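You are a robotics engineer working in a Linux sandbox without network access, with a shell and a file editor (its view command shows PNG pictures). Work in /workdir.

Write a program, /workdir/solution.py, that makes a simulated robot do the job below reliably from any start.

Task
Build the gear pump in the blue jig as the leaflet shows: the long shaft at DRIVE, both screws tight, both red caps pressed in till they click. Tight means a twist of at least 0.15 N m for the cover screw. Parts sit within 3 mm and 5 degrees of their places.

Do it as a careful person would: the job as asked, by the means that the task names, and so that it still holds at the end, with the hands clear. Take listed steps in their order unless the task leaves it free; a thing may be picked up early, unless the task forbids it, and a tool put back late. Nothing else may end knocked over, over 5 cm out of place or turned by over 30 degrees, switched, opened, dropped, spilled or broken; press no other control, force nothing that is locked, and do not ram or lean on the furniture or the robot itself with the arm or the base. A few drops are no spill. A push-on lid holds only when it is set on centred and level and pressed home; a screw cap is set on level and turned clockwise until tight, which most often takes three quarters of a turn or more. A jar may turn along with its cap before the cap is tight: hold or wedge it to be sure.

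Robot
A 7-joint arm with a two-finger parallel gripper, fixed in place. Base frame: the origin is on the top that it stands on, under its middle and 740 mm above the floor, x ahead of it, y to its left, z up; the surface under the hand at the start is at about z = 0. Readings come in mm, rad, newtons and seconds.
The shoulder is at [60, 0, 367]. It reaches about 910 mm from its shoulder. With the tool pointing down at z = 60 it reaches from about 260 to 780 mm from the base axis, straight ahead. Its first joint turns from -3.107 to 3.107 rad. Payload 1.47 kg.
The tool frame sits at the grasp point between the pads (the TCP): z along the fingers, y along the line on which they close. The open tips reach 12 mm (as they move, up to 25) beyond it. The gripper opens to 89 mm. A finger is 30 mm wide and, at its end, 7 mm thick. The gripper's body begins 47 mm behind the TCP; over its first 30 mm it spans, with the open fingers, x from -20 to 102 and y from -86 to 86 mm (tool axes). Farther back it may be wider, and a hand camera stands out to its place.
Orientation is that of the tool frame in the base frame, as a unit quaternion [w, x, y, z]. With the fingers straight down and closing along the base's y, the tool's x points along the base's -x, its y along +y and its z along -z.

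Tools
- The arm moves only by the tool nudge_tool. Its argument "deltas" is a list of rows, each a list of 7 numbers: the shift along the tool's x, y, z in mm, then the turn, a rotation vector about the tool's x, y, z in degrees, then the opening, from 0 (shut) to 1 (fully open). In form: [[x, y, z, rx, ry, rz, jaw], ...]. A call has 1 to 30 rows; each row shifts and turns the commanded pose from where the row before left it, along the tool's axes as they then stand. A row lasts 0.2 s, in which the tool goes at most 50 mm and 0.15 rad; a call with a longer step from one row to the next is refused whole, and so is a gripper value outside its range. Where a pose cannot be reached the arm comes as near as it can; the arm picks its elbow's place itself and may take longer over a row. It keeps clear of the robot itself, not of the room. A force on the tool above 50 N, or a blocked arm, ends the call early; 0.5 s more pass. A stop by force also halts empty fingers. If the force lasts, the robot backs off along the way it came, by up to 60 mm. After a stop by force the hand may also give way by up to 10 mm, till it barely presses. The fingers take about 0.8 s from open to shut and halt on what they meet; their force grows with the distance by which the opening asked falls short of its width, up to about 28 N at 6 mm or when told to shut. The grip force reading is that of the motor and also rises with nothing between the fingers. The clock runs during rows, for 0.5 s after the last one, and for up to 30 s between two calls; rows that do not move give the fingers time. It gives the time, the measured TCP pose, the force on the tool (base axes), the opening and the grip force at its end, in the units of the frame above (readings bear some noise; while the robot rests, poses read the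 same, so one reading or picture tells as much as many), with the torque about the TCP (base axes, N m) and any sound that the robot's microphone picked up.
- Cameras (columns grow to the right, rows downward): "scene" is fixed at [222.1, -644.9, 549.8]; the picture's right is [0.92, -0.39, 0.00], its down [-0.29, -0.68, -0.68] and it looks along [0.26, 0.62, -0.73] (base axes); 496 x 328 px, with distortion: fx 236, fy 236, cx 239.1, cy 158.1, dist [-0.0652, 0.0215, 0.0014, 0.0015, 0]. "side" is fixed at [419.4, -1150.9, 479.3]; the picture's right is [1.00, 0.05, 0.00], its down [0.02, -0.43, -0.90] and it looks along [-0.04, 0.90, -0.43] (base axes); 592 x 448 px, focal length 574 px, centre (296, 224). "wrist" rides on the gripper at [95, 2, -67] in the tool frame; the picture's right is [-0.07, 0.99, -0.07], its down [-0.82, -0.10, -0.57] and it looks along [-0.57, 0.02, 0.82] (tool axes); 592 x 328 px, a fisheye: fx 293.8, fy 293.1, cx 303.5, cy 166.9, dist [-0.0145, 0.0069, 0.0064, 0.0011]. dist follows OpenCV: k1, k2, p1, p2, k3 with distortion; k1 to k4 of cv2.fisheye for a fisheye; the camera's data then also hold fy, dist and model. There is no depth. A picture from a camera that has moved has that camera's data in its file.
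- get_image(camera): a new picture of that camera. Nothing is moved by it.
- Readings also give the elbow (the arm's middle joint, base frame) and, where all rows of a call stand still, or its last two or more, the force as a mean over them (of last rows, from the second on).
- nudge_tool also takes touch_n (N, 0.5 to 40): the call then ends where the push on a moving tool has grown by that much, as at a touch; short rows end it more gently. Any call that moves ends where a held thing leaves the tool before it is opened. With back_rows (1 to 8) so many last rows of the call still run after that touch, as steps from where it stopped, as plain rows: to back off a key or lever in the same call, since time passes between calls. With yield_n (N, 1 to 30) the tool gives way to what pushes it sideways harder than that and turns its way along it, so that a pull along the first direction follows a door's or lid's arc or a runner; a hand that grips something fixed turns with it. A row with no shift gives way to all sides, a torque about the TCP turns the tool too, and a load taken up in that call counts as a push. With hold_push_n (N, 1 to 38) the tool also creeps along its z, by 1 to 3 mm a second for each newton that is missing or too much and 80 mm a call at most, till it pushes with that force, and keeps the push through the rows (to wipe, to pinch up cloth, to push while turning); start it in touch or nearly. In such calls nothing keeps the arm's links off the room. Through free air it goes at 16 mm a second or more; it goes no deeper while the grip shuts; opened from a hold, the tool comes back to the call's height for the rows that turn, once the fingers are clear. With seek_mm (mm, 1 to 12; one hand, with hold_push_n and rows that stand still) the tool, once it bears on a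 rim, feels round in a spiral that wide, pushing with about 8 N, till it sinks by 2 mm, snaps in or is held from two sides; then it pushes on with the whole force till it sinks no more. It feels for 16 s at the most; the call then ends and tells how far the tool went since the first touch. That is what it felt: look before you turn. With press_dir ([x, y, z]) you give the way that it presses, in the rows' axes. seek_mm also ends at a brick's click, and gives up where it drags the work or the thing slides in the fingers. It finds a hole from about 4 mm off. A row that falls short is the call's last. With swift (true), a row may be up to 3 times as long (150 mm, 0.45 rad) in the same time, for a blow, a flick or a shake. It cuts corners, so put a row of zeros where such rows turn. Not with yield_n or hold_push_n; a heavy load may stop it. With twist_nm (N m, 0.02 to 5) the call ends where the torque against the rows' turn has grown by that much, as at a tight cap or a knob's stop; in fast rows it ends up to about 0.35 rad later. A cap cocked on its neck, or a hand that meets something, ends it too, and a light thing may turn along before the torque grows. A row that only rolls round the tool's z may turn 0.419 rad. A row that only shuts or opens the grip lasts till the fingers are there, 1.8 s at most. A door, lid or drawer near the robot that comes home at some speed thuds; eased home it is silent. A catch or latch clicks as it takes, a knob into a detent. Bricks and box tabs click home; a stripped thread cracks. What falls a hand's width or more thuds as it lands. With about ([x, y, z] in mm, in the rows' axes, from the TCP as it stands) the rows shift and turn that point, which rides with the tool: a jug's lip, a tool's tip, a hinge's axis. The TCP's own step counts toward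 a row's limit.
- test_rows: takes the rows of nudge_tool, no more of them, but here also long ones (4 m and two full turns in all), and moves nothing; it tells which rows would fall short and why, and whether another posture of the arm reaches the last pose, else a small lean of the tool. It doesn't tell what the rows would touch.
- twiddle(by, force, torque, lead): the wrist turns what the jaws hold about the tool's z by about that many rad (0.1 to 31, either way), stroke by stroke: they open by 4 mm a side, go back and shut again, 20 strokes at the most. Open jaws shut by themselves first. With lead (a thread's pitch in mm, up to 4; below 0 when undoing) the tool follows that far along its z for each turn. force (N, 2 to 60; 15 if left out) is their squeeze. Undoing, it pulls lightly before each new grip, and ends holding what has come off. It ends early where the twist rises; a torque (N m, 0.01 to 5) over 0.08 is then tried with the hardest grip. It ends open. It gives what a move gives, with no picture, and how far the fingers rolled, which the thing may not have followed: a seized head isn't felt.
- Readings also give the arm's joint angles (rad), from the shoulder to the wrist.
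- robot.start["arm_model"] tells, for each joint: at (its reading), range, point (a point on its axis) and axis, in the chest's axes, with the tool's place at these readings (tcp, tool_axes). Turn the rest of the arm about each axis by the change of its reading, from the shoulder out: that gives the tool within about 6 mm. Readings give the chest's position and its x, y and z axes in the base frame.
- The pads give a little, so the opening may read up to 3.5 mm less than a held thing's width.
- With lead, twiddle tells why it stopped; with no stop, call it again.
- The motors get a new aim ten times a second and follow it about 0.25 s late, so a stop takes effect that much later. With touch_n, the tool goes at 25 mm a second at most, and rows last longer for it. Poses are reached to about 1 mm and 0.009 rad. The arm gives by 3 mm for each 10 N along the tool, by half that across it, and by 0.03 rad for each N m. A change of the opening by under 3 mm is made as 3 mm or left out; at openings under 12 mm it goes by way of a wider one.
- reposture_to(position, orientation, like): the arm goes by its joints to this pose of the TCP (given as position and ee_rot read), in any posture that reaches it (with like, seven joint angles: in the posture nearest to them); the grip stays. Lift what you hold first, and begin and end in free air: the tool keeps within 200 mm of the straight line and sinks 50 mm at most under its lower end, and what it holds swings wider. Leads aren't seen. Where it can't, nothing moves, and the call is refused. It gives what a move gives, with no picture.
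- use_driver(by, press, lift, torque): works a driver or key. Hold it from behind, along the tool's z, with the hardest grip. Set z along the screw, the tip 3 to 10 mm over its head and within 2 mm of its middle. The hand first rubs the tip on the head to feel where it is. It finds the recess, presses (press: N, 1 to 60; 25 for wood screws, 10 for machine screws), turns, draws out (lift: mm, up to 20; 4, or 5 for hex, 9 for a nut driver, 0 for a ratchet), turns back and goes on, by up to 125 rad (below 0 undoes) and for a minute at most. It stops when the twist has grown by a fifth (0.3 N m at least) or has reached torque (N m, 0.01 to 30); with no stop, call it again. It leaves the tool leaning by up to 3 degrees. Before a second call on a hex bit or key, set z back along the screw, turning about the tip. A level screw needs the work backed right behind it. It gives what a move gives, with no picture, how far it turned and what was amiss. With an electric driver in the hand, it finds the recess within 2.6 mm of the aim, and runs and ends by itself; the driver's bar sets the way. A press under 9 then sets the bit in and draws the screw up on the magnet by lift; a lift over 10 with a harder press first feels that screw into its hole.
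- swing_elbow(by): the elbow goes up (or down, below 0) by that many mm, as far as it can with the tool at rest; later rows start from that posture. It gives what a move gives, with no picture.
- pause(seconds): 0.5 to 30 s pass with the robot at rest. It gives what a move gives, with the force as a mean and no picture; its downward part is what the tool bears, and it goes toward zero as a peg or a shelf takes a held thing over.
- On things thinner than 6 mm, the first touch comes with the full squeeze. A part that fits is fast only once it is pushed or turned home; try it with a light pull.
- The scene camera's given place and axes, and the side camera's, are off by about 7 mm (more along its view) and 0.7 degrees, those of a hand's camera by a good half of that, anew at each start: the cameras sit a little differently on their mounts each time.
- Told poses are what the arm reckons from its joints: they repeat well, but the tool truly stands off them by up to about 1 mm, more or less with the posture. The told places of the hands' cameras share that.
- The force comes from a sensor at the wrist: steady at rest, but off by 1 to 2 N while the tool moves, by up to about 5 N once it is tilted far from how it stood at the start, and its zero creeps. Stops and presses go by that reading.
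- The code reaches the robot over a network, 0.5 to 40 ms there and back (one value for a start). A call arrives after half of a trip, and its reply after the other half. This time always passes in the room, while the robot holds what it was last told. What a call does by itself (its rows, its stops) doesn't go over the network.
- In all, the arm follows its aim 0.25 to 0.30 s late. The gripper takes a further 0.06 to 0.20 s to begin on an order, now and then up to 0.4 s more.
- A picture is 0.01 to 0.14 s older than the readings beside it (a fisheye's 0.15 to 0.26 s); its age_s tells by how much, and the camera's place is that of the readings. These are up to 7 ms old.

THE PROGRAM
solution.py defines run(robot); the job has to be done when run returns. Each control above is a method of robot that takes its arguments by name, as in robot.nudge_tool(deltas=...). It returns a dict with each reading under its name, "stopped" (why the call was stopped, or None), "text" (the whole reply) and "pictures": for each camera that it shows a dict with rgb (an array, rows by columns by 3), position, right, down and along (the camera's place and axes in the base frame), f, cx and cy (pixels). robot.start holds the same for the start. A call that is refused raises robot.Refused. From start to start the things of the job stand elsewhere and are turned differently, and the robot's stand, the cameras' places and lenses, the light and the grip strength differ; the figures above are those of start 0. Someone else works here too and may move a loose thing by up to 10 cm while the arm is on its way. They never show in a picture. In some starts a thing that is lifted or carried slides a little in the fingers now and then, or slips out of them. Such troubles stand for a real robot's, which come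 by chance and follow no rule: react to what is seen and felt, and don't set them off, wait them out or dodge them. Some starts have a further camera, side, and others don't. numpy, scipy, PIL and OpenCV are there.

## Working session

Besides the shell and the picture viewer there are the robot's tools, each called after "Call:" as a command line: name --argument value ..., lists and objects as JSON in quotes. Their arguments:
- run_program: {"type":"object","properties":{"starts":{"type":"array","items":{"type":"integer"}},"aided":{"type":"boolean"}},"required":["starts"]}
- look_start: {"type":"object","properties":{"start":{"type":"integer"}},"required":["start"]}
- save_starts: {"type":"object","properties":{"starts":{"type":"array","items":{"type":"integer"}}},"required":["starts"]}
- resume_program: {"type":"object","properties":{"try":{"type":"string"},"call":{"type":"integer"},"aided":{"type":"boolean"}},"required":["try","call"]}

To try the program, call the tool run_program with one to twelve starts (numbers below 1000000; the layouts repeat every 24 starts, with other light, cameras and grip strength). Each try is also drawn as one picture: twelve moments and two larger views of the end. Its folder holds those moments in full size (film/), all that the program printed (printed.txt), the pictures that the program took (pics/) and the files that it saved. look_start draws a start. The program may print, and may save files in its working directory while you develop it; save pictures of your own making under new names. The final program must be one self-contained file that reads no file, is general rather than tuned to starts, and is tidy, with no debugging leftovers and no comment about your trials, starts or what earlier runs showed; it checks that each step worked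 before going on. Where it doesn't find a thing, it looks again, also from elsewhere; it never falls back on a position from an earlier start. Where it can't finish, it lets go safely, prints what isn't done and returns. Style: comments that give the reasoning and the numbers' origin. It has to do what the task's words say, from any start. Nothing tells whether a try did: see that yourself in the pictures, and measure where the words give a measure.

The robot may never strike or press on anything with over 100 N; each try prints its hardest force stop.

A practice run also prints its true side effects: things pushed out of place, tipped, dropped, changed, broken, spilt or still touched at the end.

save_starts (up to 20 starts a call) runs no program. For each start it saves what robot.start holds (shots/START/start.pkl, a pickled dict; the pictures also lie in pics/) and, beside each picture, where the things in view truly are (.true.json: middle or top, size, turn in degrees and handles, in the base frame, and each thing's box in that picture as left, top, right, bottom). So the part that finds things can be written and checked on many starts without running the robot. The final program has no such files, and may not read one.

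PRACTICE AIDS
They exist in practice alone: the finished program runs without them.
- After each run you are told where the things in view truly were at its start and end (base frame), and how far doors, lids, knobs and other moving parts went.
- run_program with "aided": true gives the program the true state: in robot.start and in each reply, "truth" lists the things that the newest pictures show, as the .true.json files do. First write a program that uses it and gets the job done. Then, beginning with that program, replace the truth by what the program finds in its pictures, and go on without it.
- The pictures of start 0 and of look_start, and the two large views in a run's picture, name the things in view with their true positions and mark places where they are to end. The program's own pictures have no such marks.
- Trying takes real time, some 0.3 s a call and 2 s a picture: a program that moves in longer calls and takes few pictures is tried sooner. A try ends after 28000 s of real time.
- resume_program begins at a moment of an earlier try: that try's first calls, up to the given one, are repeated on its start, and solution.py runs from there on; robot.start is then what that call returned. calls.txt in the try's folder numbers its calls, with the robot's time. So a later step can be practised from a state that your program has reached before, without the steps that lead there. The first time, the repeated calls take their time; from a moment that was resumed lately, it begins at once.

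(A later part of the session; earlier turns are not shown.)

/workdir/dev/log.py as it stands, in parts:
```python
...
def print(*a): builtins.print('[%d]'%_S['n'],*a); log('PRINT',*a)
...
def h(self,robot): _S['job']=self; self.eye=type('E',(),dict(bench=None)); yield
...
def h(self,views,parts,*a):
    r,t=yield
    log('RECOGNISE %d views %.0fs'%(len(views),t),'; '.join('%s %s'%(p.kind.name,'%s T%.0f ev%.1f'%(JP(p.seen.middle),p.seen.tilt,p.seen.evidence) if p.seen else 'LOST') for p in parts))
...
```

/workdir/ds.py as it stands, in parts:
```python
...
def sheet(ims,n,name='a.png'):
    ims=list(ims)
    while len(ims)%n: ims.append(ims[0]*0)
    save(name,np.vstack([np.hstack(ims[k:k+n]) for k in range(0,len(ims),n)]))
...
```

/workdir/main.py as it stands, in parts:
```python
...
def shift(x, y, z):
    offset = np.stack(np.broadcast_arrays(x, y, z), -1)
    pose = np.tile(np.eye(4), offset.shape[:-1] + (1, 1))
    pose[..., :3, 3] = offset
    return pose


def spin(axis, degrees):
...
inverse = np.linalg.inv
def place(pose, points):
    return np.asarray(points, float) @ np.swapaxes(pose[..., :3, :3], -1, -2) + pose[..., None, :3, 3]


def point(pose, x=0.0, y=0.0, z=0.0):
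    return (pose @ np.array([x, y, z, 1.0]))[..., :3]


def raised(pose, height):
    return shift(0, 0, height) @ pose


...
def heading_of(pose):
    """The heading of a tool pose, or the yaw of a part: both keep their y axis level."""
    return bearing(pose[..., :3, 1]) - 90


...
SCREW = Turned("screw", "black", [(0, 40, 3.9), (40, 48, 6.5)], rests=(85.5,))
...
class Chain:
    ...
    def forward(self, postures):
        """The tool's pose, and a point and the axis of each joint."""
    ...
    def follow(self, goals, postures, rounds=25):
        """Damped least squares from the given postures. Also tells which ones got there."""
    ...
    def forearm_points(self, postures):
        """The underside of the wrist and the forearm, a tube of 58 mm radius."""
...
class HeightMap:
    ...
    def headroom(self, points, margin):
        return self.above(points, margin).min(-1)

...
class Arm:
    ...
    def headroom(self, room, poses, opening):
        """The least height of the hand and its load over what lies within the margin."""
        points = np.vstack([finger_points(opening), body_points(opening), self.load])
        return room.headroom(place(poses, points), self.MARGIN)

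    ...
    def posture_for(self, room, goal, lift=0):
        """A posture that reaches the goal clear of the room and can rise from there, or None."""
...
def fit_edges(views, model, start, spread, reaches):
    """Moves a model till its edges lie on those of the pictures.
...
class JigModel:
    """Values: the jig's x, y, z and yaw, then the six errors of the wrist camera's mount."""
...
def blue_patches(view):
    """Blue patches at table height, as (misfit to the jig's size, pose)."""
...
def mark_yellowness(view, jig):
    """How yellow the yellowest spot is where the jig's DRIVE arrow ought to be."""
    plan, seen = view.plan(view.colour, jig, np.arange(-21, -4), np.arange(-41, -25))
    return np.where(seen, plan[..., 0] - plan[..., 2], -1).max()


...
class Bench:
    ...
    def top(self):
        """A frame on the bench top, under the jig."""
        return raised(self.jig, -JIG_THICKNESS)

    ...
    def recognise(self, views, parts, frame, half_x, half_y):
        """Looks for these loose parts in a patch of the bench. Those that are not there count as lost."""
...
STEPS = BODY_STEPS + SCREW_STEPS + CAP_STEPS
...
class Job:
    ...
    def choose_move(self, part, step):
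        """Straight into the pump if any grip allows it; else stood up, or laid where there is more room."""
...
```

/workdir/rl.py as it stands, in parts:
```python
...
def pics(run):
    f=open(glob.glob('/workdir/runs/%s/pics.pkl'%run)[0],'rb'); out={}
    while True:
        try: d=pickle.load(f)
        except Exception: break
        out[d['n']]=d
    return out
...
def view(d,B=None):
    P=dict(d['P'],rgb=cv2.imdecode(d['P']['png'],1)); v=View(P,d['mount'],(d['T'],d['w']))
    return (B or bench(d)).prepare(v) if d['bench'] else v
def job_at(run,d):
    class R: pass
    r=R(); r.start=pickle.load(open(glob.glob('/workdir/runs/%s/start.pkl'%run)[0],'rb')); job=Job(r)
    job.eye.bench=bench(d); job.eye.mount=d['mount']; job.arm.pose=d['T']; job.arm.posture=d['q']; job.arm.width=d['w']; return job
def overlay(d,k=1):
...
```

```bash
cd /workdir && W=220 ./lg 030_start0 515 562 | grep -v "find/close\|PIC"; W=220 ./lg 030_start13 333 350
```

```text
 515 663.9 fit/advance/lay_down [0.5 -128.3 27.9] F [0. -0.1 -0.1] Tz -0.02 w 48.0 
 516 666.0 fit/advance/lay_down/feel [0.4 -127.8 17.3] F [0. 0.4 1.] Tz -0.03 w 48.0 stopped in row 8: the force on the tool changed by as much as was asked; the commanded pose now lies on the row's line, as far along as
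 517 667.1 fit/advance/lay_down/let_go/jaws [0.5 -127.8 17.2] F [0. 0.3 0.3] Tz -0.04 w 55.2 
 518 668.7 fit/advance/lay_down/let_go [0.3 -127.9 62.2] F [0.1 0. 0.7] Tz -0.02 w 55.2 
 526 680.6 RECOGNISE 2 views 1s screw [-0.5 -129.7 -4.2] T85 ev7.5
 526 680.6 MOVE screw 0s seat=(-33, 16, 12) pick h145 l1 place h160 l-84 w13.0 open23.0 short8.1 top in tool [4. -0. 18.5] [-33.8 15.4 17.]
 527 683.7 fit/advance/take/hover/travel [16.3 -141.1 41.2] F [0. 0.3 0.3] Tz -0.02 w 0.0 
 528 685.1 fit/advance/take/hover/travel [16.2 -141. 41.2] F [0. -0.1 0.3] Tz -0.02 w 22.8 
 531 688.4 fit/advance/take/feel [16.6 -141.7 14.8] F [-0.2 0. 0.6] Tz -0.02 w 22.8 stopped in row 9: the force on the tool changed by as much as was asked; the commanded pose now lies on the row's line, as far along as 
 532 689.3 fit/advance/take [16.6 -141.7 15.7] F [-0.1 0. 0.6] Tz -0.02 w 22.8 
 533 690.4 fit/advance/take/jaws [16.6 -141.7 15.6] F [-0.1 0.2 0.6] Tz -0.02 w 12.8 
 534 692.1 fit/advance/take [16.1 -141.5 35.2] F [0.1 0.1 0.] Tz -0.03 w 12.8 
 534 692.1 PRINT screw: no clear way was found for the arm
 535 693.9 fit/clear_hand/lay_down/hover/travel [19.8 -136.8 31.9] F [-0.3 0.1 0.] Tz -0.02 w 12.8 
 537 694.6 GRIP screw tip moved [0. 0. 0.] rot [-0. 0. 0.] q 0.83
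 538 695.6 fit/clear_hand/lay_down [19.8 -137.7 25.8] F [-0.2 -0.1 0.] Tz -0.02 w 12.8 
 539 697.6 fit/clear_hand/lay_down/feel [20.1 -137.2 15.7] F [0. 0.3 0.6] Tz -0.02 w 12.8 stopped in row 7: the force on the tool changed by as much as was asked; the commanded pose now lies on the row's line, as far alo
 540 698.5 fit/clear_hand/lay_down/let_go/jaws [20.2 -137.3 15.6] F [0. 0.1 0.6] Tz -0.02 w 20.8 
 541 700.0 fit/clear_hand/lay_down/let_go [19.8 -137. 60.8] F [-0.1 0.2 0.2] Tz -0.02 w 20.8 
 549 709.2 RECOGNISE 2 views 1s screw [0.4 -130.2 -4.2] T85 ev7.4
 549 709.2 MOVE screw 0s seat=(-33, 16, 12) pick h160 l1 place h160 l-84 w13.0 open23.0 short8.1 top in tool [4. -0. 18.5] [-33.8 15.4 17.]
 550 712.1 fit/advance/take/hover/travel [19.9 -137. 41.4] F [0.3 0. 0.4] Tz -0.02 w 0.0 
 551 713.1 fit/advance/take/hover/travel [19.9 -137. 41.5] F [0. 0.1 0.6] Tz -0.02 w 22.8 
 554 716.2 fit/advance/take/feel [19.5 -136.1 15.] F [-0.3 -0.2 0.8] Tz -0.03 w 22.8 stopped in row 9: the force on the tool changed by as much as was asked; the commanded pose now lies on the row's line, as far along as
 555 717.1 fit/advance/take [19.4 -135.9 15.9] F [0.1 -0.2 0.5] Tz -0.02 w 22.8 
 556 718.3 fit/advance/take/jaws [20. -136.9 16.] F [0.2 -0.4 0.4] Tz -0.02 w 12.8 
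 557 720.0 fit/advance/take [19.2 -136.6 35.5] F [0.1 0.2 0.1] Tz -0.02 w 12.8 
 557 720.0 PRINT screw: no clear way was found for the arm
 558 721.6 fit/clear_hand/lay_down/hover/travel [19. -135.8 31.4] F [-0.2 0.4 0.1] Tz -0.02 w 12.8 
 560 722.3 GRIP screw tip moved [0. 0. 0.] rot [0. -0. 0.] q 0.72
 561 723.3 fit/clear_hand/lay_down [18.9 -135.7 26.1] F [0.5 0.1 0.] Tz -0.02 w 12.8 
 562 725.3 fit/clear_hand/lay_down/feel [20. -135.4 16.1] F [0.1 -0.2 0.4] Tz -0.02 w 12.8 stopped in row 7: the force on the tool changed by as much as was asked; the commanded pose now lies on the row's line, as far al
 334 439.4 fit/find/close_views/picture PIC
 335 442.9 fit/find/close_views/travel [63.5 -58. 96.] F [-0.3 -0.2 -0.9] Tz 0.01 w 0.0 
 336 443.9 fit/find/close_views/travel [64.4 -58.3 95.8] F [-0.2 0. -0.9] Tz -0.01 w 0.0 
 338 444.6 fit/find/close_views/picture PIC
 338 444.6 RECOGNISE 2 views 3s drive gear [110. -37. 2.9] T104 ev6.0
 338 444.6 MOVE drive gear 1s seat=None pick h92 l1 place h17 l1 w30.0 open40.0 short-0.0 top in tool [-51.2 0. 26.8] [-51.4 120.5 11.9]
 339 452.4 fit/advance/take/hover/travel [110.7 -56.1 58.9] F [-0.3 -0.1 -0.7] Tz -0.01 w 0.0 
 340 453.3 fit/advance/take/hover/travel [110.7 -56.1 58.8] F [-0.4 0. -0.7] Tz -0.01 w 40.0 
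 342 454.1 fit/advance/take/check_still_there/picture PIC
 343 456.5 fit/advance/take/feel [110.1 -55.5 20.3] F [0. 0. -0.8] Tz 0.00 w 40.0 
 344 457.6 fit/advance/take/jaws [110.7 -55.4 20.3] F [-0.9 -0.2 2.3] Tz 0.00 w 29.5 
 345 459.4 fit/advance/take [110.1 -55.2 40.] F [-0.1 0. -1.9] Tz -0.01 w 29.5 
 345 459.4 PRINT drive gear: no clear way was found for the arm
 345 459.4 PRINT drive gear: no clear way was found for the arm
 345 459.4 PRINT drive gear: no clear way was found for the arm
 345 459.4 PRINT drive gear: no clear way was found for the arm
 345 459.4 PRINT drive gear: no clear way was found for the arm
 345 459.4 PRINT drive gear: no clear way was found for the arm
 345 459.4 PRINT drive gear: no clear way was found for the arm
 345 459.4 PRINT drive gear: no clear way was found for the arm
 345 459.4 PRINT Stopped: drive gear: no success in 8 attempts. Not done: drive gear, idler gear, cover, screw, screw, cap, cap.
 345 459.4 PRINT putting the part down: no clear way was found for the arm
 345 459.4 PRINT putting the part down: no clear way was found for the arm
 346 463.3 retire/feel [110.5 -55.3 20.2] F [-0.3 0. 0.] Tz -0.01 w 29.5 stopped in row 6: the force on the tool changed by as much as was asked; the commanded pose now lies on the row's line, as far along as the tool go
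 347 464.5 retire/let_go/jaws [110.5 -55.3 20.1] F [-0.3 -0.1 -0.5] Tz -0.01 w 37.7 
 348 466.0 retire/let_go [109.7 -55.6 65.] F [-0.1 -0.3 -0.7] Tz -0.01 w 37.7 
 349 467.5 retire [110.1 -55.9 196.8] F [0. -0.1 -0.8] Tz -0.01 w 37.7 
 350 468.7 retire/jaws [110.1 -55.9 196.7] F [0. 0.2 -1.] Tz 0.00 w 59.6 
```

```bash
cd /workdir && cat > t15.py <<'E'
from rl import *
def go(run,n,si):
    D=pics(run); job=job_at(run,D[n]); B=job.bench; step=STEPS[si]; arm=job.arm
    if run=='030_start0': B.recognise([view(D[k]) for k in (522,526) if k in D],[p for p in B.parts if p.kind is SCREW and p.seat is None],B.top@shift(0,-130,0),100,100)
    part=[p for p in B.parts if p.kind is step.kind and p.seen][0]; m=job.choose_move(part,step)
    room=B.room(part); arm.pose=raised(m.pose@m.grip,20); arm.posture=arm.posture_for(room,arm.pose); arm.load=place(inverse(m.grip),part.kind.skin)
    tool=m.goal@m.grip; goal=raised(tool,max(15 if not m.step else 45,12-arm.headroom(room,tool,m.width))); post=arm.posture_for(room,goal)
    print(arm.posture,post,goal[2,3]-tool[2,3])
    ends=np.stack([arm.pose,goal]); lowest=ends[:,2,3]+np.maximum(0,12-arm.headroom(room,ends,m.width)); print(lowest)
    for level in np.arange(lowest.min(),480,45):
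        tops=raised(ends,np.maximum(lowest,level)-ends[:,2,3]); (a,b),there=arm.chain.follow(tops,[arm.posture,post],12)
        q=a+np.linspace(0,1,41)[:,None]*(b-a); path=arm.chain.forward(q)[0]; h=arm.headroom(room,path,m.width)
        print(round(level),there,h.min().round(),h.argmin(),point(inverse(B.jig)@path[h.argmin()]).round(),room.headroom(arm.chain.forearm_points(q),0).min().round(),b)
go('030_start13',342,6); go('030_start0',526,10)
E
python3 t15.py
```

```text
[-0.87  0.57  0.01  2.21  0.03  0.36  1.44] [-0.36  0.39  0.    2.65 -0.03  0.09 -2.97] 15.0
[50.15 40.09]
40 [ True  True] -40.0 27 [21. 80. 38.] 135.0 [-0.36  0.39  0.    2.65 -0.03  0.09 -2.97]
85 [ True  True] 3.0 19 [52. 46. 82.] 176.0 [-0.38  0.21  0.02  2.68 -0.03  0.23 -2.97]
130 [ True False] 50.0 21 [ 44.  56. 129.] 145.0 [-0.38  0.04  0.03  2.69 -0.01  0.4  -2.97]
175 [ True False] 96.0 8 [ 89. -10. 174.] 145.0 [-0.36 -0.11  0.01  2.67 -0.    0.56 -2.97]
220 [ True False] 142.0 8 [ 89. -10. 220.] 133.0 [-0.35 -0.23 -0.    2.63 -0.01  0.73 -2.97]
265 [ True False] 187.0 8 [ 88. -10. 265.] 133.0 [-0.34 -0.33 -0.01  2.56 -0.01  0.88 -2.97]
310 [ True False] 232.0 8 [ 88. -10. 311.] 146.0 [-0.34 -0.39 -0.01  2.48 -0.01  1.03 -2.97]
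355 [ True False] 277.0 8 [ 88. -10. 356.] 159.0 [-0.34 -0.43 -0.01  2.38 -0.01  1.17 -2.97]
400 [ True False] 322.0 8 [ 88.  -9. 401.] 173.0 [-0.33 -0.44 -0.01  2.26 -0.01  1.3  -2.97]
445 [ True False] 367.0 8 [ 88.  -9. 446.] 179.0 [-0.33 -0.44 -0.01  2.13 -0.01  1.43 -2.97]
[-1.16  0.58 -0.    2.17  0.02  0.42  0.23] [-0.26  0.65 -0.01  2.8  -2.26  1.65 -2.9 ] 47.00000023454868
[ 46.71 120.43]
47 [ True  True] -70.0 9 [-110.  -74.    2.] 87.0 [-0.26  0.65 -0.01  2.8  -2.26  1.66 -2.9 ]
92 [ True  True] -47.0 10 [-118.  -84.   34.] 111.0 [-0.26  0.65 -0.01  2.8  -2.26  1.66 -2.9 ]
137 [ True  True] -11.0 10 [-110.  -95.   72.] 136.0 [-0.26  0.56 -0.02  2.84 -2.27  1.63 -2.94]
182 [ True False] 33.0 11 [-103. -109.  120.] 182.0 [-0.2   0.3  -0.11  2.94 -2.29  1.51 -2.97]
227 [ True False] 93.0 12 [ -91. -126.  174.] 64.0 [-0.27  0.01 -0.09  3.02 -2.34  1.39 -2.97]
272 [ True False] 147.0 14 [ -69. -136.  234.] 3.0 [-0.63 -0.29  0.23  3.06 -2.33  1.16 -2.97]
317 [ True False] 206.0 17 [ -31. -133.  317.] 21.0 [-0.92 -0.6   0.49  3.04 -2.28  0.82 -2.97]
362 [ True False] 252.0 40 [-52.  20. 348.] 36.0 [-1.19 -0.88  0.67  2.97 -2.31  0.45 -2.97]
407 [ True False] 296.0 40 [-52.  20. 394.] 88.0 [-1.36 -1.07  0.72  2.86 -2.46  0.17 -2.97]
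452 [ True False] 344.0 40 [-51.  22. 442.] 114.0 [-1.4  -1.11  0.65  2.74 -2.59  0.04 -2.97]
```

```bash
cd /workdir && grep PIC runs/030_start11/log.txt | head -8; python3 - <<'E'
from rl import *
D=pics('030_start11'); ns=sorted(D)[:7]; sheet([overlay(D[n]) for n in ns[:1]+ns[2:]],2)
E
```

```text
   5    6.6    set_up/find_jig/look/visit/picture PIC
   9   10.4    set_up/look/visit/picture PIC
  13   15.2    set_up/look/visit/picture PIC
  17   19.2    set_up/look/visit/picture PIC
  21   23.4    set_up/look/visit/picture PIC
  25   27.8    set_up/look/visit/picture PIC
  29   32.6    set_up/look/visit/picture PIC
  34   40.1    set_up/find_jig/look/visit/picture PIC
```

View /workdir/v/a.png

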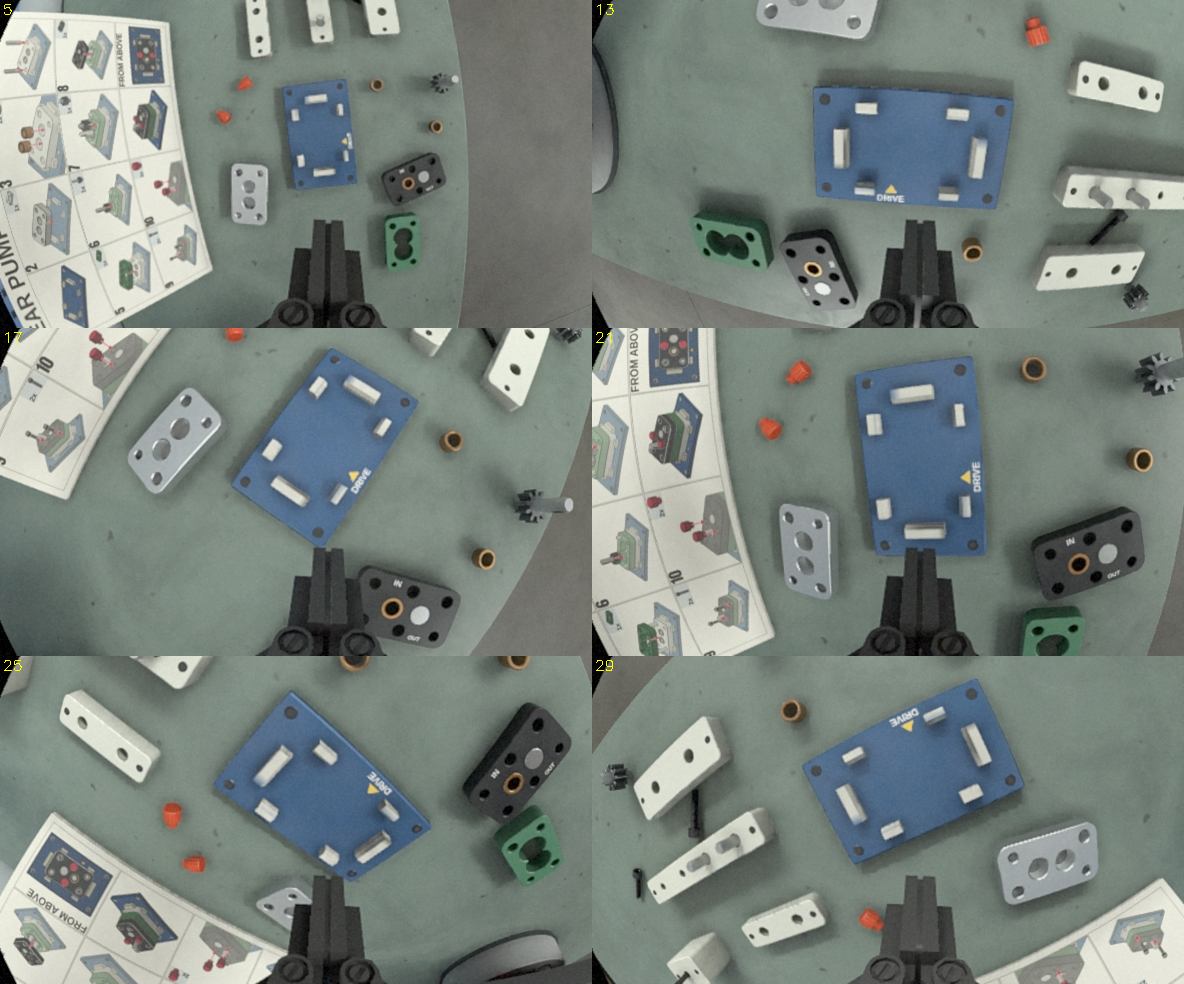

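```bash
cd /workdir && cat > t16.py <<'E'
from rl import *
for run in sys.argv[1:]:
    D=pics(run); ns=[n for n in sorted(D) if not D[n]['bench']]
    k=[i for i,n in enumerate(ns) if 'find_jig' in D[n]['tag'] and 'find_jig' not in D[ns[i+1]]['tag']]; ns=ns[k[0]:k[1] if len(k)>1 else None]
    v=view(D[ns[0]])
    for misfit,pose in blue_patches(v):
        marks=[mark_yellowness(v,pose@spin('z',y)) for y in (0,180)]
        if misfit<.45 and abs(marks[0]-marks[1])>.4: jig=pose@spin('z',180*np.argmax(marks)); break
    close=[view(D[n]) for n in ns[-5:]]; x0=np.r_[point(jig),heading_of(jig),np.zeros(6)]
    for R in ((10,7,4,3,2,1.5),(20,14,10,7,4,3,2,1.5)):
        values,share=fit_edges(close,JigModel(),x0,[20,20,10,5,4,4,4,.5,.5,.5],R)
        print(run,'%.2f'%misfit,np.array(marks),values-x0,'%.2f'%share)
E
python3 t16.py 030_start{11,0,1,2,4,5,6,7,8,10,12,13}
```

```text
030_start11 0.09 [-0.6   0.61] [ -0.01  -0.59 -10.62  -0.79   2.16  -2.17   7.01   0.32  -0.34   0.74] 0.54
030_start11 0.09 [-0.6   0.61] [-5.35 -3.36 -0.51  0.42  2.59 -0.76 -3.36 -0.37  0.49 -0.25] 0.85
030_start0 0.26 [-0.4   0.76] [ 2.91  0.65  5.45 -0.39 -1.55  0.09 -0.71 -0.07 -0.15 -0.01] 0.90
030_start0 0.26 [-0.4   0.76] [ 2.91  0.66  5.47 -0.34 -1.65  0.1  -0.71 -0.07 -0.11 -0.05] 0.90
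030_start1 0.08 [ 0.66 -0.49] [-2.96 -0.5  -2.58  0.23 -0.76  2.07  0.57 -0.24 -0.11  0.13] 0.91
030_start1 0.08 [ 0.66 -0.49] [-2.96 -0.51 -2.59  0.2  -0.65  1.99  0.57 -0.26 -0.14  0.15] 0.91
030_start2 0.09 [-0.85  0.63] [-1.67  1.55 -3.   -0.06 -1.03  2.28 -4.53 -0.2   0.01  0.46] 0.96
030_start2 0.09 [-0.85  0.63] [-1.67  1.56 -3.05 -0.05 -1.02  2.2  -4.49 -0.22  0.    0.45] 0.96
030_start4 0.14 [-0.66  0.6 ] [-2.49 -0.63 -1.15  0.76  3.53  2.81  1.73  0.38 -0.16 -0.71] 0.89
030_start4 0.14 [-0.66  0.6 ] [-2.49 -0.63 -1.15  0.76  3.52  2.81  1.72  0.38 -0.16 -0.71] 0.89
030_start5 0.11 [-0.44  0.51] [-1.55  0.17 -0.32  0.11  1.7  -1.74  7.19 -0.16 -0.18 -0.32] 0.88
030_start5 0.11 [-0.44  0.51] [-1.56  0.18 -0.33  0.11  1.79 -1.67  7.18 -0.14 -0.2  -0.33] 0.89
030_start6 0.18 [-0.43  0.57] [-0.28 -0.5  -2.38  0.44 -1.11 -0.57 -5.   -0.23  0.36 -0.36] 0.90
030_start6 0.18 [-0.43  0.57] [-0.28 -0.5  -2.36  0.45 -1.14 -0.59 -5.02 -0.24  0.37 -0.37] 0.90
030_start7 0.14 [ 0.66 -0.62] [-4.35 -2.7   3.97  0.28 -1.83 -0.55  4.58 -0.65  0.83 -0.38] 0.91
030_start7 0.14 [ 0.66 -0.62] [-4.34 -2.71  3.97  0.32 -1.91 -0.53  4.58 -0.65  0.86 -0.42] 0.92
030_start8 0.09 [-0.71  0.57] [-1.05 -2.94 -4.82  0.21  2.21  1.94 -7.97  0.09  0.24 -0.16] 0.92
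030_start8 0.09 [-0.71  0.57] [-1.05 -2.93 -4.85  0.17  2.3   1.88 -7.94  0.08  0.21 -0.13] 0.92
030_start10 0.09 [-0.53  0.52] [ 2.5  -1.64 -2.13 -0.47  0.5  -2.73  0.85  0.02 -0.27  0.27] 0.87
030_start10 0.09 [-0.53  0.52] [ 2.5  -1.64 -2.16 -0.48  0.49 -2.77  0.87  0.01 -0.27  0.28] 0.87
030_start12 0.09 [-0.66  0.7 ] [-0.72  3.07 -4.91 -1.43 -2.62 -1.24 -1.8  -0.63 -0.04  0.69] 0.90
030_start12 0.09 [-0.66  0.7 ] [-0.71  3.08 -4.94 -1.38 -2.67 -1.37 -1.81 -0.67 -0.02  0.65] 0.90
030_start13 0.09 [-0.4   0.83] [-4.3   3.51 -1.46 -0.73  0.92  2.19  1.28 -0.23 -0.31  0.5 ] 0.95
030_start13 0.09 [-0.4   0.83] [-4.3   3.51 -1.45 -0.69  0.92  2.2   1.27 -0.23 -0.31  0.46] 0.94
```

```bash
cd /workdir && ./tv 030_start1 660 1145 | cut -c1-1200; python3 - <<'E'
from rl import *
D=pics('030_start1')
for n,d in D.items():
    if n>600:
        print(n,[(t['centre'],t['yaw'],t['tilt']) for t in d['truth'] if t['name'] in('pump cover',)],end='; ')
E
```

```text
671 TAMP screw 5.1
674 TAMP screw 5.3
684 GRIP hex key tip moved [-2.2 0.4 -0.6] rot [-0. -1.6 0.] q 0.94| -60 d 1.3 tip [0. 0.] h33.6 -16.2 | -60 d 0.4 tip [0. 2.] h33.6 -16.2 | -60 d 3.9 tip [0. -2.] h33.6 -16.2 | -120 d 5.0 tip [-0. -2.] h33.3 -15.9 | -180 d 4.8 tip [0.6 -1.9] h32.7 -15.9 | -240 d 5.0 tip [0.3 -1.7] h32.9 -16.3 | -60 d 5.0 tip [0.2 -1.5] h32.7 -16.4 | -120 d 5.0 tip [0.2 -1.5] h32.7 -16.4 | -180 d 5.1 tip [0.2 -1.6] h32.7 -16.4 | -240 d 5.3 tip [0.2 -1.6] h32.6 -16.4 | -60 d 5.0 tip [0.2 -1.6] h32.6 -16.4 | -120 d 5.0 tip [0.2 -1.6] h32.7 -16.4 | -180 d 5.2 tip [0.3 -1.6] h32.7 -16.4 | -240 d 5.0 tip [0.3 -1.6] h32.7 -16.4 | -60 d 5.0 tip [0.3 -1.5] h32.6 -16.4 | -120 d 5.3 tip [0.3 -1.6] h32.7 -16.4 | -180 d 4.8 tip [0.3 -1.6] h32.7 -16.4 | -240 d 5.0 tip [0.4 -1.5] h32.6 -16.4 | -60 d 1.3 tip [0.4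 -1.5] h32.6 -16.5 | -60 d 0.5 tip [0.4 2.5] h32.6 -16.5 | -60 d 0.4 tip [0.4 -5.5] h32.6 -16.5 | -60 d 0.3 tip [2.8 -1.5] h32.6 -16.5 | -60 d 0.3 tip [-2. -1.5] h32.6 -16.5 | -60 d 0.5 tip [2.1 0.2] h32.6 -16.5 | -60 d 0.3 tip [-1.3 -3.2] h32.6 -16.5 | -60 d -3.1 tip [2.1 -3.2] h32.6 -16.5 | -60 d -2.8 tip [-1.3 0.2] h32.6 -16.5 | -60 d -3.1 tip [0.4 4.5] h32.6 -16.5 | -60 d -3.1 tip [0.4 -7.5] h32.6 -16
804 PRINT tightening the screws: the key does not find the screw's socket
809 GRIP hex key tip moved [-0.2 0.1 3.8] rot [0. 0.1 -0.] q 0.92
816 LOWERED hex key calls 7 off [-1.2 0.3 -0.3 -0.1 -0.2 0.3]
831 TAMP screw 1.8
834 TAMP screw 5.4
845 GRIP hex key tip moved [-1.3 0.3 2.] rot [-0. -0.9 0.] q 0.95| -60 d 5.2 t 0.03 tip [0. 0.] h33.6 -16.2 | -120 d 5.1 tip [0. -0.] h33.3 -17.8 | -180 d 5.1 tip [0.7 -0.6] h32.6 -17. | -240 d 5.1 tip [0.9 -0.8] h32.6 -16.7 | -60 d 5.1 tip [0.9 -0.9] h32.7 -16.7 | -120 d 4.8 tip [1. -0.9] h32.8 -16.7 | -180 d 5.1 tip [1. -0.9] h32.8 -16.7 | -211 d 5.1 tip [1. -0.9] h32.8 -16.7 STOP|863 6 yaw -217 d 5.2 t 0.23 tip [1.1 -0.9] h32.8 -16.6 |864 6 yaw -222 d 5.1 t 0.31 tip [1.1 -0.9] h32.8 -16.6 
872 GRIP hex key tip moved [0. 0. 0.] rot [-0. 0. 0.] q 0.54| -60 d 3.2 tip [0. 0.] h-32.5 15.5 | -120 d 5.1 tip [-0. 0.] h-32.6 16.2 | -180 d 5.2 tip [0. 0.] h-32.6 16.2 | -240 d 5.1 tip [0.1 0.1] h-32.7 16.3 | -60 d 5.3 t 0.03 tip [0. 0.1] h-32.7 16.1 | -120 d 5.2 tip [-0. 0.2] h-32.8 16.2 | -181 d 5.2 tip [-0. 0.2] h-32.8 16.2 | -240 d 5.3 tip [0. 0.2] h-32.8 16.2 | -60 d 4.0 tip [0.1 0.2] h-32.8 16.3 | -120 d 5.2 tip [0. 0.1] h-32.9 16.2 | -180 d 5.2 tip [-0. 0.1] h-32.9 16.2 | -240 d 5.1 tip [0. 0.1] h-32.9 16.3 | -60 d 5.1 t 0.03 tip [0. 0.1] h-32.9 16.3 | -120 d 4.9 tip [0. 0.1] h-32.9 16.2 | -180 d 5.3 tip [0. 0.1] h-33. 16.2 | -240 d 5.2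 tip [0. 0.1] h-33. 16.2 | -60 d 1.6 t 0.03 tip [0. 0.1] h-33. 16.2 | -60 d -3.2 tip [0. 2.1] h-33. 16.2 | -60 d -3.4 tip [0. -1.9] h-33. 16.2 | -60 d -3.4 tip [0. 4.1] h-33. 16.2 | -60 d -3.4 tip [0. -3.9] h-33. 16.2 | -60 d -3.2 tip [2.4 0.1] h-33. 16.2 | -60 d -0.5 tip [-2.4 0.1] h-33. 16.2 | -60 d -3.3 tip [1.7 1.8] h-33. 16.2 | -60 d -1.9 tip [-1.7 -1.6] h-33. 16.2 | -60 d -3.1 tip [1.7 -1.6] h-33. 16.2 | -60 d -3.1 tip [-1.7 1.8] h-33. 16.2 | -60 d -3.0 tip [0. 6.1] h-33. 16.2 | -60 d -3.1 t 0.03 tip [0. -5.9] h-33. 16.2 | -60 d 6.3 t
986 PRINT tightening the screws: the key does not find the screw's socket
991 GRIP hex key tip moved [-1.1 0.9 3.3] rot [0. 0.2 -0.] q 0.93
1015 LOWERED hex key calls 24 off [-2.2 0.2 -1.2 -0.2 -0.1 -0.4]
1030 TAMP screw 1.5
1040 GRIP hex key tip moved [-0.8 1. -0.9] rot [-0. -0.7 0.] q 0.87| -60 d 5.1 t 0.03 tip [0. 0.] h-32.5 15.5 | -120 d 4.7 tip [0. 0.] h-33.2 13.8 | -180 d 5.1 tip [0.1 -1.1] h-33.1 14.9 | -240 d 5.2 tip [0.4 -1.5] h-33.2 15.4 | -60 d 4.9 t 0.03 tip [0.6 -1.5] h-33.2 15.6 | -120 d 4.9 tip [0.7 -1.5] h-33.2 15.7 | -147 d 4.8 tip [0.7 -1.5] h-33.2 15.7 STOP|1058 6 yaw -153 d 4.8 t 0.22 tip [0.7 -1.5] h-33.2 15.7 |1059 6 yaw -159 d 4.9 t 0.31 tip [0.7 -1.5] h-33.2 15.7 
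1066 GRIP hex key tip moved [0. 0. 0.] rot [-0. 0. 0.] q 0.59
1078 LOWERED hex key calls 12 off [0. 0.1 -1.1 0. -0.7 0.1]
1084 TAMP screw 10.5
1084 PRINT tightening the screws: a screw's head is not down on the cover
1098 TAMP screw 10.3
1110 GRIP hex key tip moved [-2.5 0.8 -0.7] rot [-0. -1.7 0.] q 0.89| -60 d 1.0 tip [0. 0.] h-32.5 15.5 | -47 d 2.3 tip [0. 2.] h-32.5 15.5 STOP|1120 6 yaw -52 d 2.5 t 0.35 tip [0. 2.] h-32.3 18.7 
1127 GRIP hex key tip moved [1.6 0. 0.4] rot [0. -0.2 -0.] q 0.92
1134 LOWERED hex key calls 7 off [-2.6 0.3 -0.6 -0. 0.1 0.5]
1140 TAMP screw 10.6
1140 PRINT tightening the screws: a screw's head is not down on the cover|
602 [([470.0, 2.0, 47.0], 0.0, 0)]; 611 [([470.0, 2.0, 47.0], 0.0, 0)]; 619 [([470.0, 2.0, 47.0], 0.0, 0)]; 623 [([470.0, 2.0, 47.0], 0.0, 0)]; 629 [([470.0, 2.0, 47.0], 0.0, 0)]; 640 [([470.0, 2.0, 47.0], 0.0, 0)]; 658 [([470.0, 2.0, 47.0], 0.0, 0)]; 662 [([470.0, 2.0, 47.0], 0.0, 0)]; 667 [([470.0, 2.0, 47.0], 0.0, 0)]; 684 [([470.0, 2.0, 47.0], 0.0, 0)]; 809 [([469.0, 2.0, 47.0], 0.0, 0)]; 822 [([469.0, 2.0, 47.0], 0.0, 0)]; 827 [([469.0, 2.0, 47.0], 0.0, 0)]; 845 [([469.0, 2.0, 47.0], 0.0, 0)]; 872 [([469.0, 2.0, 47.0], 0.0, 0)]; 991 [([469.0, 2.0, 47.0], 0.0, 0)]; 1021 [([469.0, 2.0, 47.0], 0.0, 0)]; 1026 [([469.0, 2.0, 47.0], 0.0, 0)]; 1040 [([469.0, 2.0, 47.0], 0.0, 0)]; 1066 [([463.0, 3.0, 53.0], -6.0, 7)]; 1089 [([463.0, 3.0, 53.0], -6.0, 7)]; 1094 [([463.0, 3.0, 53.0], -6.0, 7)]; 1110 [([463.0, 3.0, 53.0], -6.0, 7)]; 1127 [([461.0, 4.0, 53.0], -11.0, 7)]; 1145 [([461.0, 4.0, 53.0], -11.0, 7)]; 1150 [([461.0, 4.0, 53.0], -11.0, 7)]; 1164 [([461.0, 4.0, 53.0], -11.0, 7)]; 1275 [([468.0, 10.0, 53.0], -20.0, 7)]; 1326 [([468.0, 10.0, 53.0], -20.0, 7)]; 
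```

```bash
cd /workdir && W=130 ./lg 030_start1 1056 1066 | sed 's/tighten_screws\/drive\/tighten\///' ; W=130 ./lg 030_start1 863 872 | sed 's/tighten_screws\/drive\/tighten\///'; W=130 ./lg 030_start2 803 811 | sed 's/tighten_screws\/drive\/tighten\///'; W=130 ./lg 030_start2 887 894 | sed 's/tighten_screws\/drive\/tighten\///'
```

```text
1056 1571.8 turn [-36.4 16. 175.7] F [-0.2 0.4 3.9] Tz 0.00 w 18.0 
1056 1571.8 TURN 60 yaw -120 depth 4.9 twist -0.00 F [-0.2 0.4 3.9] tip [0.7 -1.5] head [-33.2 15.7 60.3] 
1057 1573.5 turn [-37. 17.4 175.7] F [0.4 0.7 -0.2] Tz -0.01 w 18.0 stopped in row 6: the torque grew
1057 1573.5 TURN 60 yaw -147 depth 4.8 twist -0.01 F [0.4 0.7 -0.2] tip [0.7 -1.5] head [-33.2 15.7 60.2] stopped in row 6: the to
1058 1574.5 pull_tight/turn [-36.8 17.5 175.7] F [0.5 1.3 3.3] Tz 0.23 w 18.0 
1058 1574.5 TURN 6 yaw -153 depth 4.8 twist 0.22 F [0.5 1.3 3.3] tip [0.7 -1.5] head [-33.2 15.7 60.1] 
1059 1575.4 pull_tight/turn [-36.6 18.8 175.6] F [0. -0.7 3.6] Tz 0.31 w 18.0 
1059 1575.4 TURN 6 yaw -159 depth 4.9 twist 0.31 F [0. -0.7 3.6] tip [0.7 -1.5] head [-33.2 15.7 60.1] 
1060 1576.4 lift_off [-36.3 18.1 175.6] F [0.7 0.5 3.3] Tz 0.04 w 18.0 
1061 1577.7 lift_off [-38.5 17.8 177.1] F [5.7 -1.7 -14.3] Tz 0.18 w 18.0 
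1062 1578.7 tighten_screws/insert/hover/travel [-37.7 19.3 208.] F [0. 1. -1.3] Tz 0.00 w 18.0 
1063 1581.3 tighten_screws/insert/hover/travel [307.6 72.8 201.6] F [-0.2 0.4 -1.5] Tz 0.01 w 18.0 
1064 1582.4 tighten_screws/insert/hover/travel [308.3 74.3 171.3] F [-0.4 1. -1.5] Tz -0.01 w 18.0 
1066 1583.1 tighten_screws/insert/picture PIC
1066 1583.1 GRIP hex key tip moved [0. 0. 0.] rot [-0. 0. 0.] q 0.59
 863 1238.6 pull_tight/turn [31.1 -15.5 177.9] F [0.6 0.2 2.7] Tz 0.23 w 18.0 
 863 1238.6 TURN 6 yaw -217 depth 5.2 twist 0.23 F [0.6 0.2 2.7] tip [1.1 -0.9] head [32.8 -16.6 60.2] 
 864 1239.5 pull_tight/turn [31.6 -15. 178.] F [0.8 -1.4 4.3] Tz 0.31 w 18.0 
 864 1239.5 TURN 6 yaw -222 depth 5.1 twist 0.31 F [0.8 -1.4 4.3] tip [1.1 -0.9] head [32.8 -16.6 60.2] 
 865 1240.5 lift_off [31.4 -14.9 178.] F [0.2 -0.3 5.1] Tz 0.07 w 18.0 
 866 1241.4 lift_off [31.2 -14.7 177.9] F [0.6 -0.4 3.1] Tz 0.01 w 18.0 
 867 1242.8 lift_off [29.9 -14.6 185.1] F [0.1 0.6 -1.4] Tz 0.00 w 18.0 
 868 1243.8 tighten_screws/drive/hover/travel [30.4 -15. 210.1] F [0.1 0.3 -1.2] Tz -0.01 w 18.0 
 869 1249.0 tighten_screws/drive/hover/travel [-30.4 14. 210.1] F [0.4 0.6 -0.9] Tz 0.01 w 18.0 
 870 1249.9 tighten_screws/drive/hover/travel [-30.7 14. 207.8] F [0.3 0.5 -1.2] Tz 0.01 w 18.0 
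 872 1250.7 tighten_screws/drive/picture PIC
 872 1250.7 GRIP hex key tip moved [0. 0. 0.] rot [-0. 0. 0.] q 0.54
 803 1197.4 pull_tight/turn [27.2 -15. 174.] F [1.8 -0.5 2.9] Tz 0.25 w 18.0 
 803 1197.4 TURN 6 yaw -138 depth 5.2 twist 0.24 F [1.8 -0.5 2.9] tip [1.2 -4.6] head [32.5 -16.4 59.1] 
 804 1198.4 pull_tight/turn [28. -13.9 174.] F [-0.4 -1.4 3.3] Tz 0.30 w 18.0 
 804 1198.4 TURN 6 yaw -145 depth 5.1 twist 0.30 F [-0.4 -1.4 3.3] tip [1.2 -4.6] head [32.5 -16.4 59.1] 
 805 1199.3 lift_off [27.5 -14.1 174.] F [-0.1 -0.2 4.1] Tz 0.00 w 18.0 
 806 1200.7 lift_off [27.6 -13.6 182.8] F [-0.4 0. -0.1] Tz 0.00 w 18.0 
 807 1201.8 tighten_screws/drive/hover/travel [27.7 -14.1 207.8] F [-0.3 -0.2 -0.3] Tz 0.00 w 18.0 
 808 1205.7 tighten_screws/drive/hover/travel [-28.5 10.5 207.] F [-0.9 -0.4 -0.1] Tz -0.01 w 18.0 
 809 1206.6 tighten_screws/drive/hover/travel [-28.7 10.5 204.4] F [-0.8 -0.5 0.1] Tz -0.01 w 18.0 
 811 1207.4 tighten_screws/drive/picture PIC
 811 1207.4 GRIP hex key tip moved [-4.2 1.2 -0.6] rot [-0. 0.2 0.] q 0.84
 887 1377.8 pull_tight/turn [-39.1 15.2 174.2] F [1.3 -1.1 0.8] Tz 0.35 w 18.0 
 887 1377.8 TURN 6 yaw -143 depth 4.9 twist 0.35 F [1.3 -1.1 0.8] tip [1.6 -4.4] head [-33.5 15.7 59.2] 
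 888 1378.8 lift_off [-39.6 14.9 174.1] F [-0.8 1. 2.1] Tz 0.04 w 18.0 
 889 1380.1 lift_off [-38.8 14.2 183.7] F [-0.3 -0.1 0.4] Tz -0.01 w 18.0 
 890 1381.1 tighten_screws/insert/hover/travel [-38.9 14.2 200.1] F [-0.4 0. 0.2] Tz -0.01 w 18.0 
 891 1383.7 tighten_screws/insert/hover/travel [301.9 76.1 199.6] F [-0.4 0. 0.4] Tz -0.01 w 18.0 
 892 1384.8 tighten_screws/insert/hover/travel [302.3 75.9 170.] F [-0.4 0.1 0.3] Tz -0.01 w 18.0 
 894 1385.5 tighten_screws/insert/picture PIC
 894 1385.5 GRIP hex key tip moved [-3.4 1.6 -0.3] rot [-0. 0.4 0.] q 0.93
```

```bash
cd /workdir && W=150 ./ev 030_start10 100 300 | grep -v RECOG;  W=90 ./lg 030_start10 143 160 | sed 's/fit\/advance\///'; W=120 ./lg 030_start10 220 228 | sed 's/fit\/advance\///'; python3 - <<'E'
from rl import *
D=pics('030_start10')
for n,d in D.items():
    if 100<n<240:
        J=inverse(d['bench']['jig']); print(n,[(point(J,*t['centre']).round(1).tolist(),t['tilt']) for t in d['truth'] if t['name'] in('pump end plate','bearing bush')])
E
```

```text
 100 162.2 LOWERED end plate calls 5 off [-0.9 -0.2 -0.1 0. 0.2 0.]
 105 169.5 TAMP end plate -0.1
 108 172.0 PUMP True [-0.5 0.1 -0.9 0.1] slid [-0.4 0.1] q 0.82
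 116 182.2 MOVE bush 1s seat=(-12.5, 0, 4) pick h-87 l0 place h-176 l0 w18.0 open28.0 short8.5 [-6. 0. 18.] [-13. 0.1 4.]
 120 187.4 PRINT bush: it does not seem to be where it was
 136 210.8 MOVE bush 1s seat=(-12.5, 0, 4) pick h-87 l0 place h-177 l0 w18.0 open28.0 short8.5 [-0. 0. 18.] [-13. 0.1 4.]
 148 226.2 GRIP bush tip moved [0. 0. 0.] rot [-0. -0. 0.] q 0.53
 148 226.2 PUMP True [-0.3 0. -0.6 -0.4] slid [0.1 0.1] q 0.88
 224 316.1 PRINT bush: it hangs 5.1 mm above its seat
 226 318.9 PRINT bush: the part slipped out of the fingers
 234 327.1 MOVE bush 0s seat=(-12.5, 0, 4) pick h160 l0 place h-175 l0 w18.0 open28.0 short8.5 [-0. 0. 18.] [-12.8 0.1 4.]
 246 343.0 GRIP bush tip moved [0. 0. 0.] rot [-0. -0. -0.] q 0.61
 246 343.0 PUMP True [0.7 -0.8 -0. -0.2] slid [0.7 -0.8] q 0.86
 254 352.1 LOWERED bush calls 8 off [-1.4 -0. 0.2 -0.1 -0.4 -0.]
 265 365.6 TAMP bush -0.1
 268 368.1 PUMP True [-0.8 -0.6 -1. 0.1] slid [-0.7 -0.6] q 0.82
 284 390.9 MOVE bush 1s seat=(12.5, 0, 4) pick h173 l0 place h-176 l0 w18.0 open28.0 short8.5 [-0. 0. 18.] [11.7 -0.6 4.]
 297 407.4 GRIP bush tip moved [0. 0. 0.] rot [0. -0. -0.] q 0.66
 297 407.4 PUMP True [-0.1 -0.6 0. -0.7] slid [-0.1 -0.6] q 0.88
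 143 221.2 take [35. 76.7 41.9] F [-0.3 0.1 -0.1] Tz 0.00 w 17.9 
 144 222.2 insert/hover/travel [34.8 76.2 73.1] F [-0.2 -0.2 -0.1] Tz 0.00 w 1
 145 224.5 insert/hover/travel [-12.8 -0.1 72.5] F [0.1 0.1 0.] Tz 0.00 w 17.9
 146 225.5 insert/hover/travel [-13.4 0. 61.8] F [-0.1 -0.3 0.2] Tz 0.00 w 17.
 148 226.2 insert/picture PIC
 148 226.2 GRIP bush tip moved [0. 0. 0.] rot [-0. -0. 0.] q 0.53
 148 226.2 PUMP True [-0.3 0. -0.6 -0.4] slid [0.1 0.1] q 0.88
 149 227.3 L [-12.3 0. 61.7] F [0. 0. 0.1] Tz 0.00 w 17.9 
 150 228.5 L/feel [-12.7 -0.1 52.9] F [-0.1 -0.1 0.1] Tz 0.01 w 17.9 
 151 229.7 L/feel [-12.3 0.7 48.8] F [-0.7 0.1 0.8] Tz -0.03 w 17.9 stopped in
 152 230.8 L/press/ease [-12.5 0.5 48.7] F [1.4 0.8 8.1] Tz -0.01 w 17.9 
 153 232.0 L/press/ease [-12.6 0.5 48.7] F [0. 0.1 0.6] Tz 0.02 w 17.9 
 154 233.3 L [-13.9 0.6 52.] F [-0.2 -0.2 -0.3] Tz 0.00 w 17.9 
 155 234.5 L/feel [-13.4 0.4 48.8] F [-0.3 0.2 0.7] Tz 0.03 w 17.9 stopped in 
 156 235.7 L/press/ease [-13.6 0.5 48.9] F [0.3 -0.9 8.3] Tz 0.01 w 17.9 
 157 236.8 L/press/ease [-13.6 0.5 48.9] F [0.3 -0.3 0.3] Tz -0.01 w 17.9 
 158 238.2 L [-11.6 -0.5 51.9] F [0.1 0. 0.1] Tz 0.00 w 17.9 
 159 239.2 L/feel [-11.8 -0.3 49.1] F [0.3 -0.1 0.] Tz 0.00 w 17.9 stopped in 
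 160 240.4 L/press/ease [-11.8 -0.3 48.6] F [0.1 -0.4 6.1] Tz 0.01 w 17.9 
 220 311.6 L [-8.7 0.3 52.4] F [-0.2 -0.1 0.2] Tz 0.00 w 17.9 
 221 312.6 L/feel [-9.3 0.2 49.1] F [-0.1 -0.1 0.1] Tz 0.00 w 17.9 stopped in row 3: the force on the tool c
 222 313.8 L/press/ease [-8.9 0.2 49.1] F [0.2 1.9 8.9] Tz 0.00 w 17.9 
 223 314.9 L/press/ease [-10.4 -0. 49.2] F [-0.4 0.2 0.4] Tz 0.00 w 17.9 
 224 316.1 L [-9.5 0.3 58.] F [-0.5 0.1 0.] Tz 0.00 w 17.9 
 224 316.1 PRINT bush: it hangs 5.1 mm above its seat
 225 317.1 fit/clear_hand/lay_down/hover/travel [-9.7 0.3 65.6] F [-0.1 0.2 0.1] Tz 0.00 w 17.9 
 226 318.9 fit/clear_hand/lay_down/hover/travel [-99.3 130.2 55.1] F [-0.1 0.1 0.1] Tz 0.01 w 0.0 stopped in row 6: the 
 226 318.9 PRINT bush: the part slipped out of the fingers
 227 320.7 fit/find/close_views/travel [97.9 -160.9 86.9] F [0.2 -0.3 -0.4] Tz -0.02 w 0.0 
 228 321.7 fit/find/close_views/travel [99.6 -158.4 88.3] F [-0.3 0.1 0.2] Tz 0.02 w 0.0 
108 [([0.2, 0.6, 9.1], 0), ([-24.8, 60.9, -2.9], 0), ([135.6, -197.2, -2.9], 0)]
112 [([0.2, 0.6, 9.1], 0), ([-24.8, 60.9, -2.9], 0), ([135.6, -197.2, -2.9], 0)]
116 [([0.2, 0.6, 9.1], 0), ([-24.8, 60.9, -2.9], 0), ([135.6, -197.2, -2.9], 0)]
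120 [([0.2, 0.6, 9.1], 0), ([34.8, 77.4, -2.9], 0), ([135.6, -197.2, -2.9], 0)]
124 [([0.2, 0.6, 9.1], 0), ([34.8, 77.4, -2.9], 0), ([135.6, -197.2, -2.9], 0)]
128 [([0.2, 0.6, 9.1], 0), ([34.8, 77.4, -2.9], 0), ([135.6, -197.2, -2.9], 0)]
132 [([0.2, 0.6, 9.1], 0), ([34.8, 77.4, -2.9], 0), ([135.6, -197.2, -2.9], 0)]
136 [([0.2, 0.6, 9.1], 0), ([34.8, 77.4, -2.9], 0), ([135.6, -197.2, -2.9], 0)]
140 [([0.2, 0.6, 9.1], 0), ([34.8, 77.4, -2.9], 0), ([135.6, -197.2, -2.9], 0)]
148 [([0.2, 0.6, 9.1], 0), ([-13.2, 0.2, 36.1], 0), ([135.6, -197.2, -2.9], 0)]
230 [([0.3, -0.8, 9.1], 0), ([-43.0, 141.7, -2.9], 0), ([135.6, -197.2, -2.9], 0)]
234 [([0.3, -0.8, 9.1], 0), ([-43.0, 141.7, -2.9], 0), ([135.6, -197.2, -2.9], 0)]
238 [([0.3, -0.8, 9.1], 0), ([-43.0, 141.7, -2.9], 0), ([135.6, -197.2, -2.9], 0)]
```

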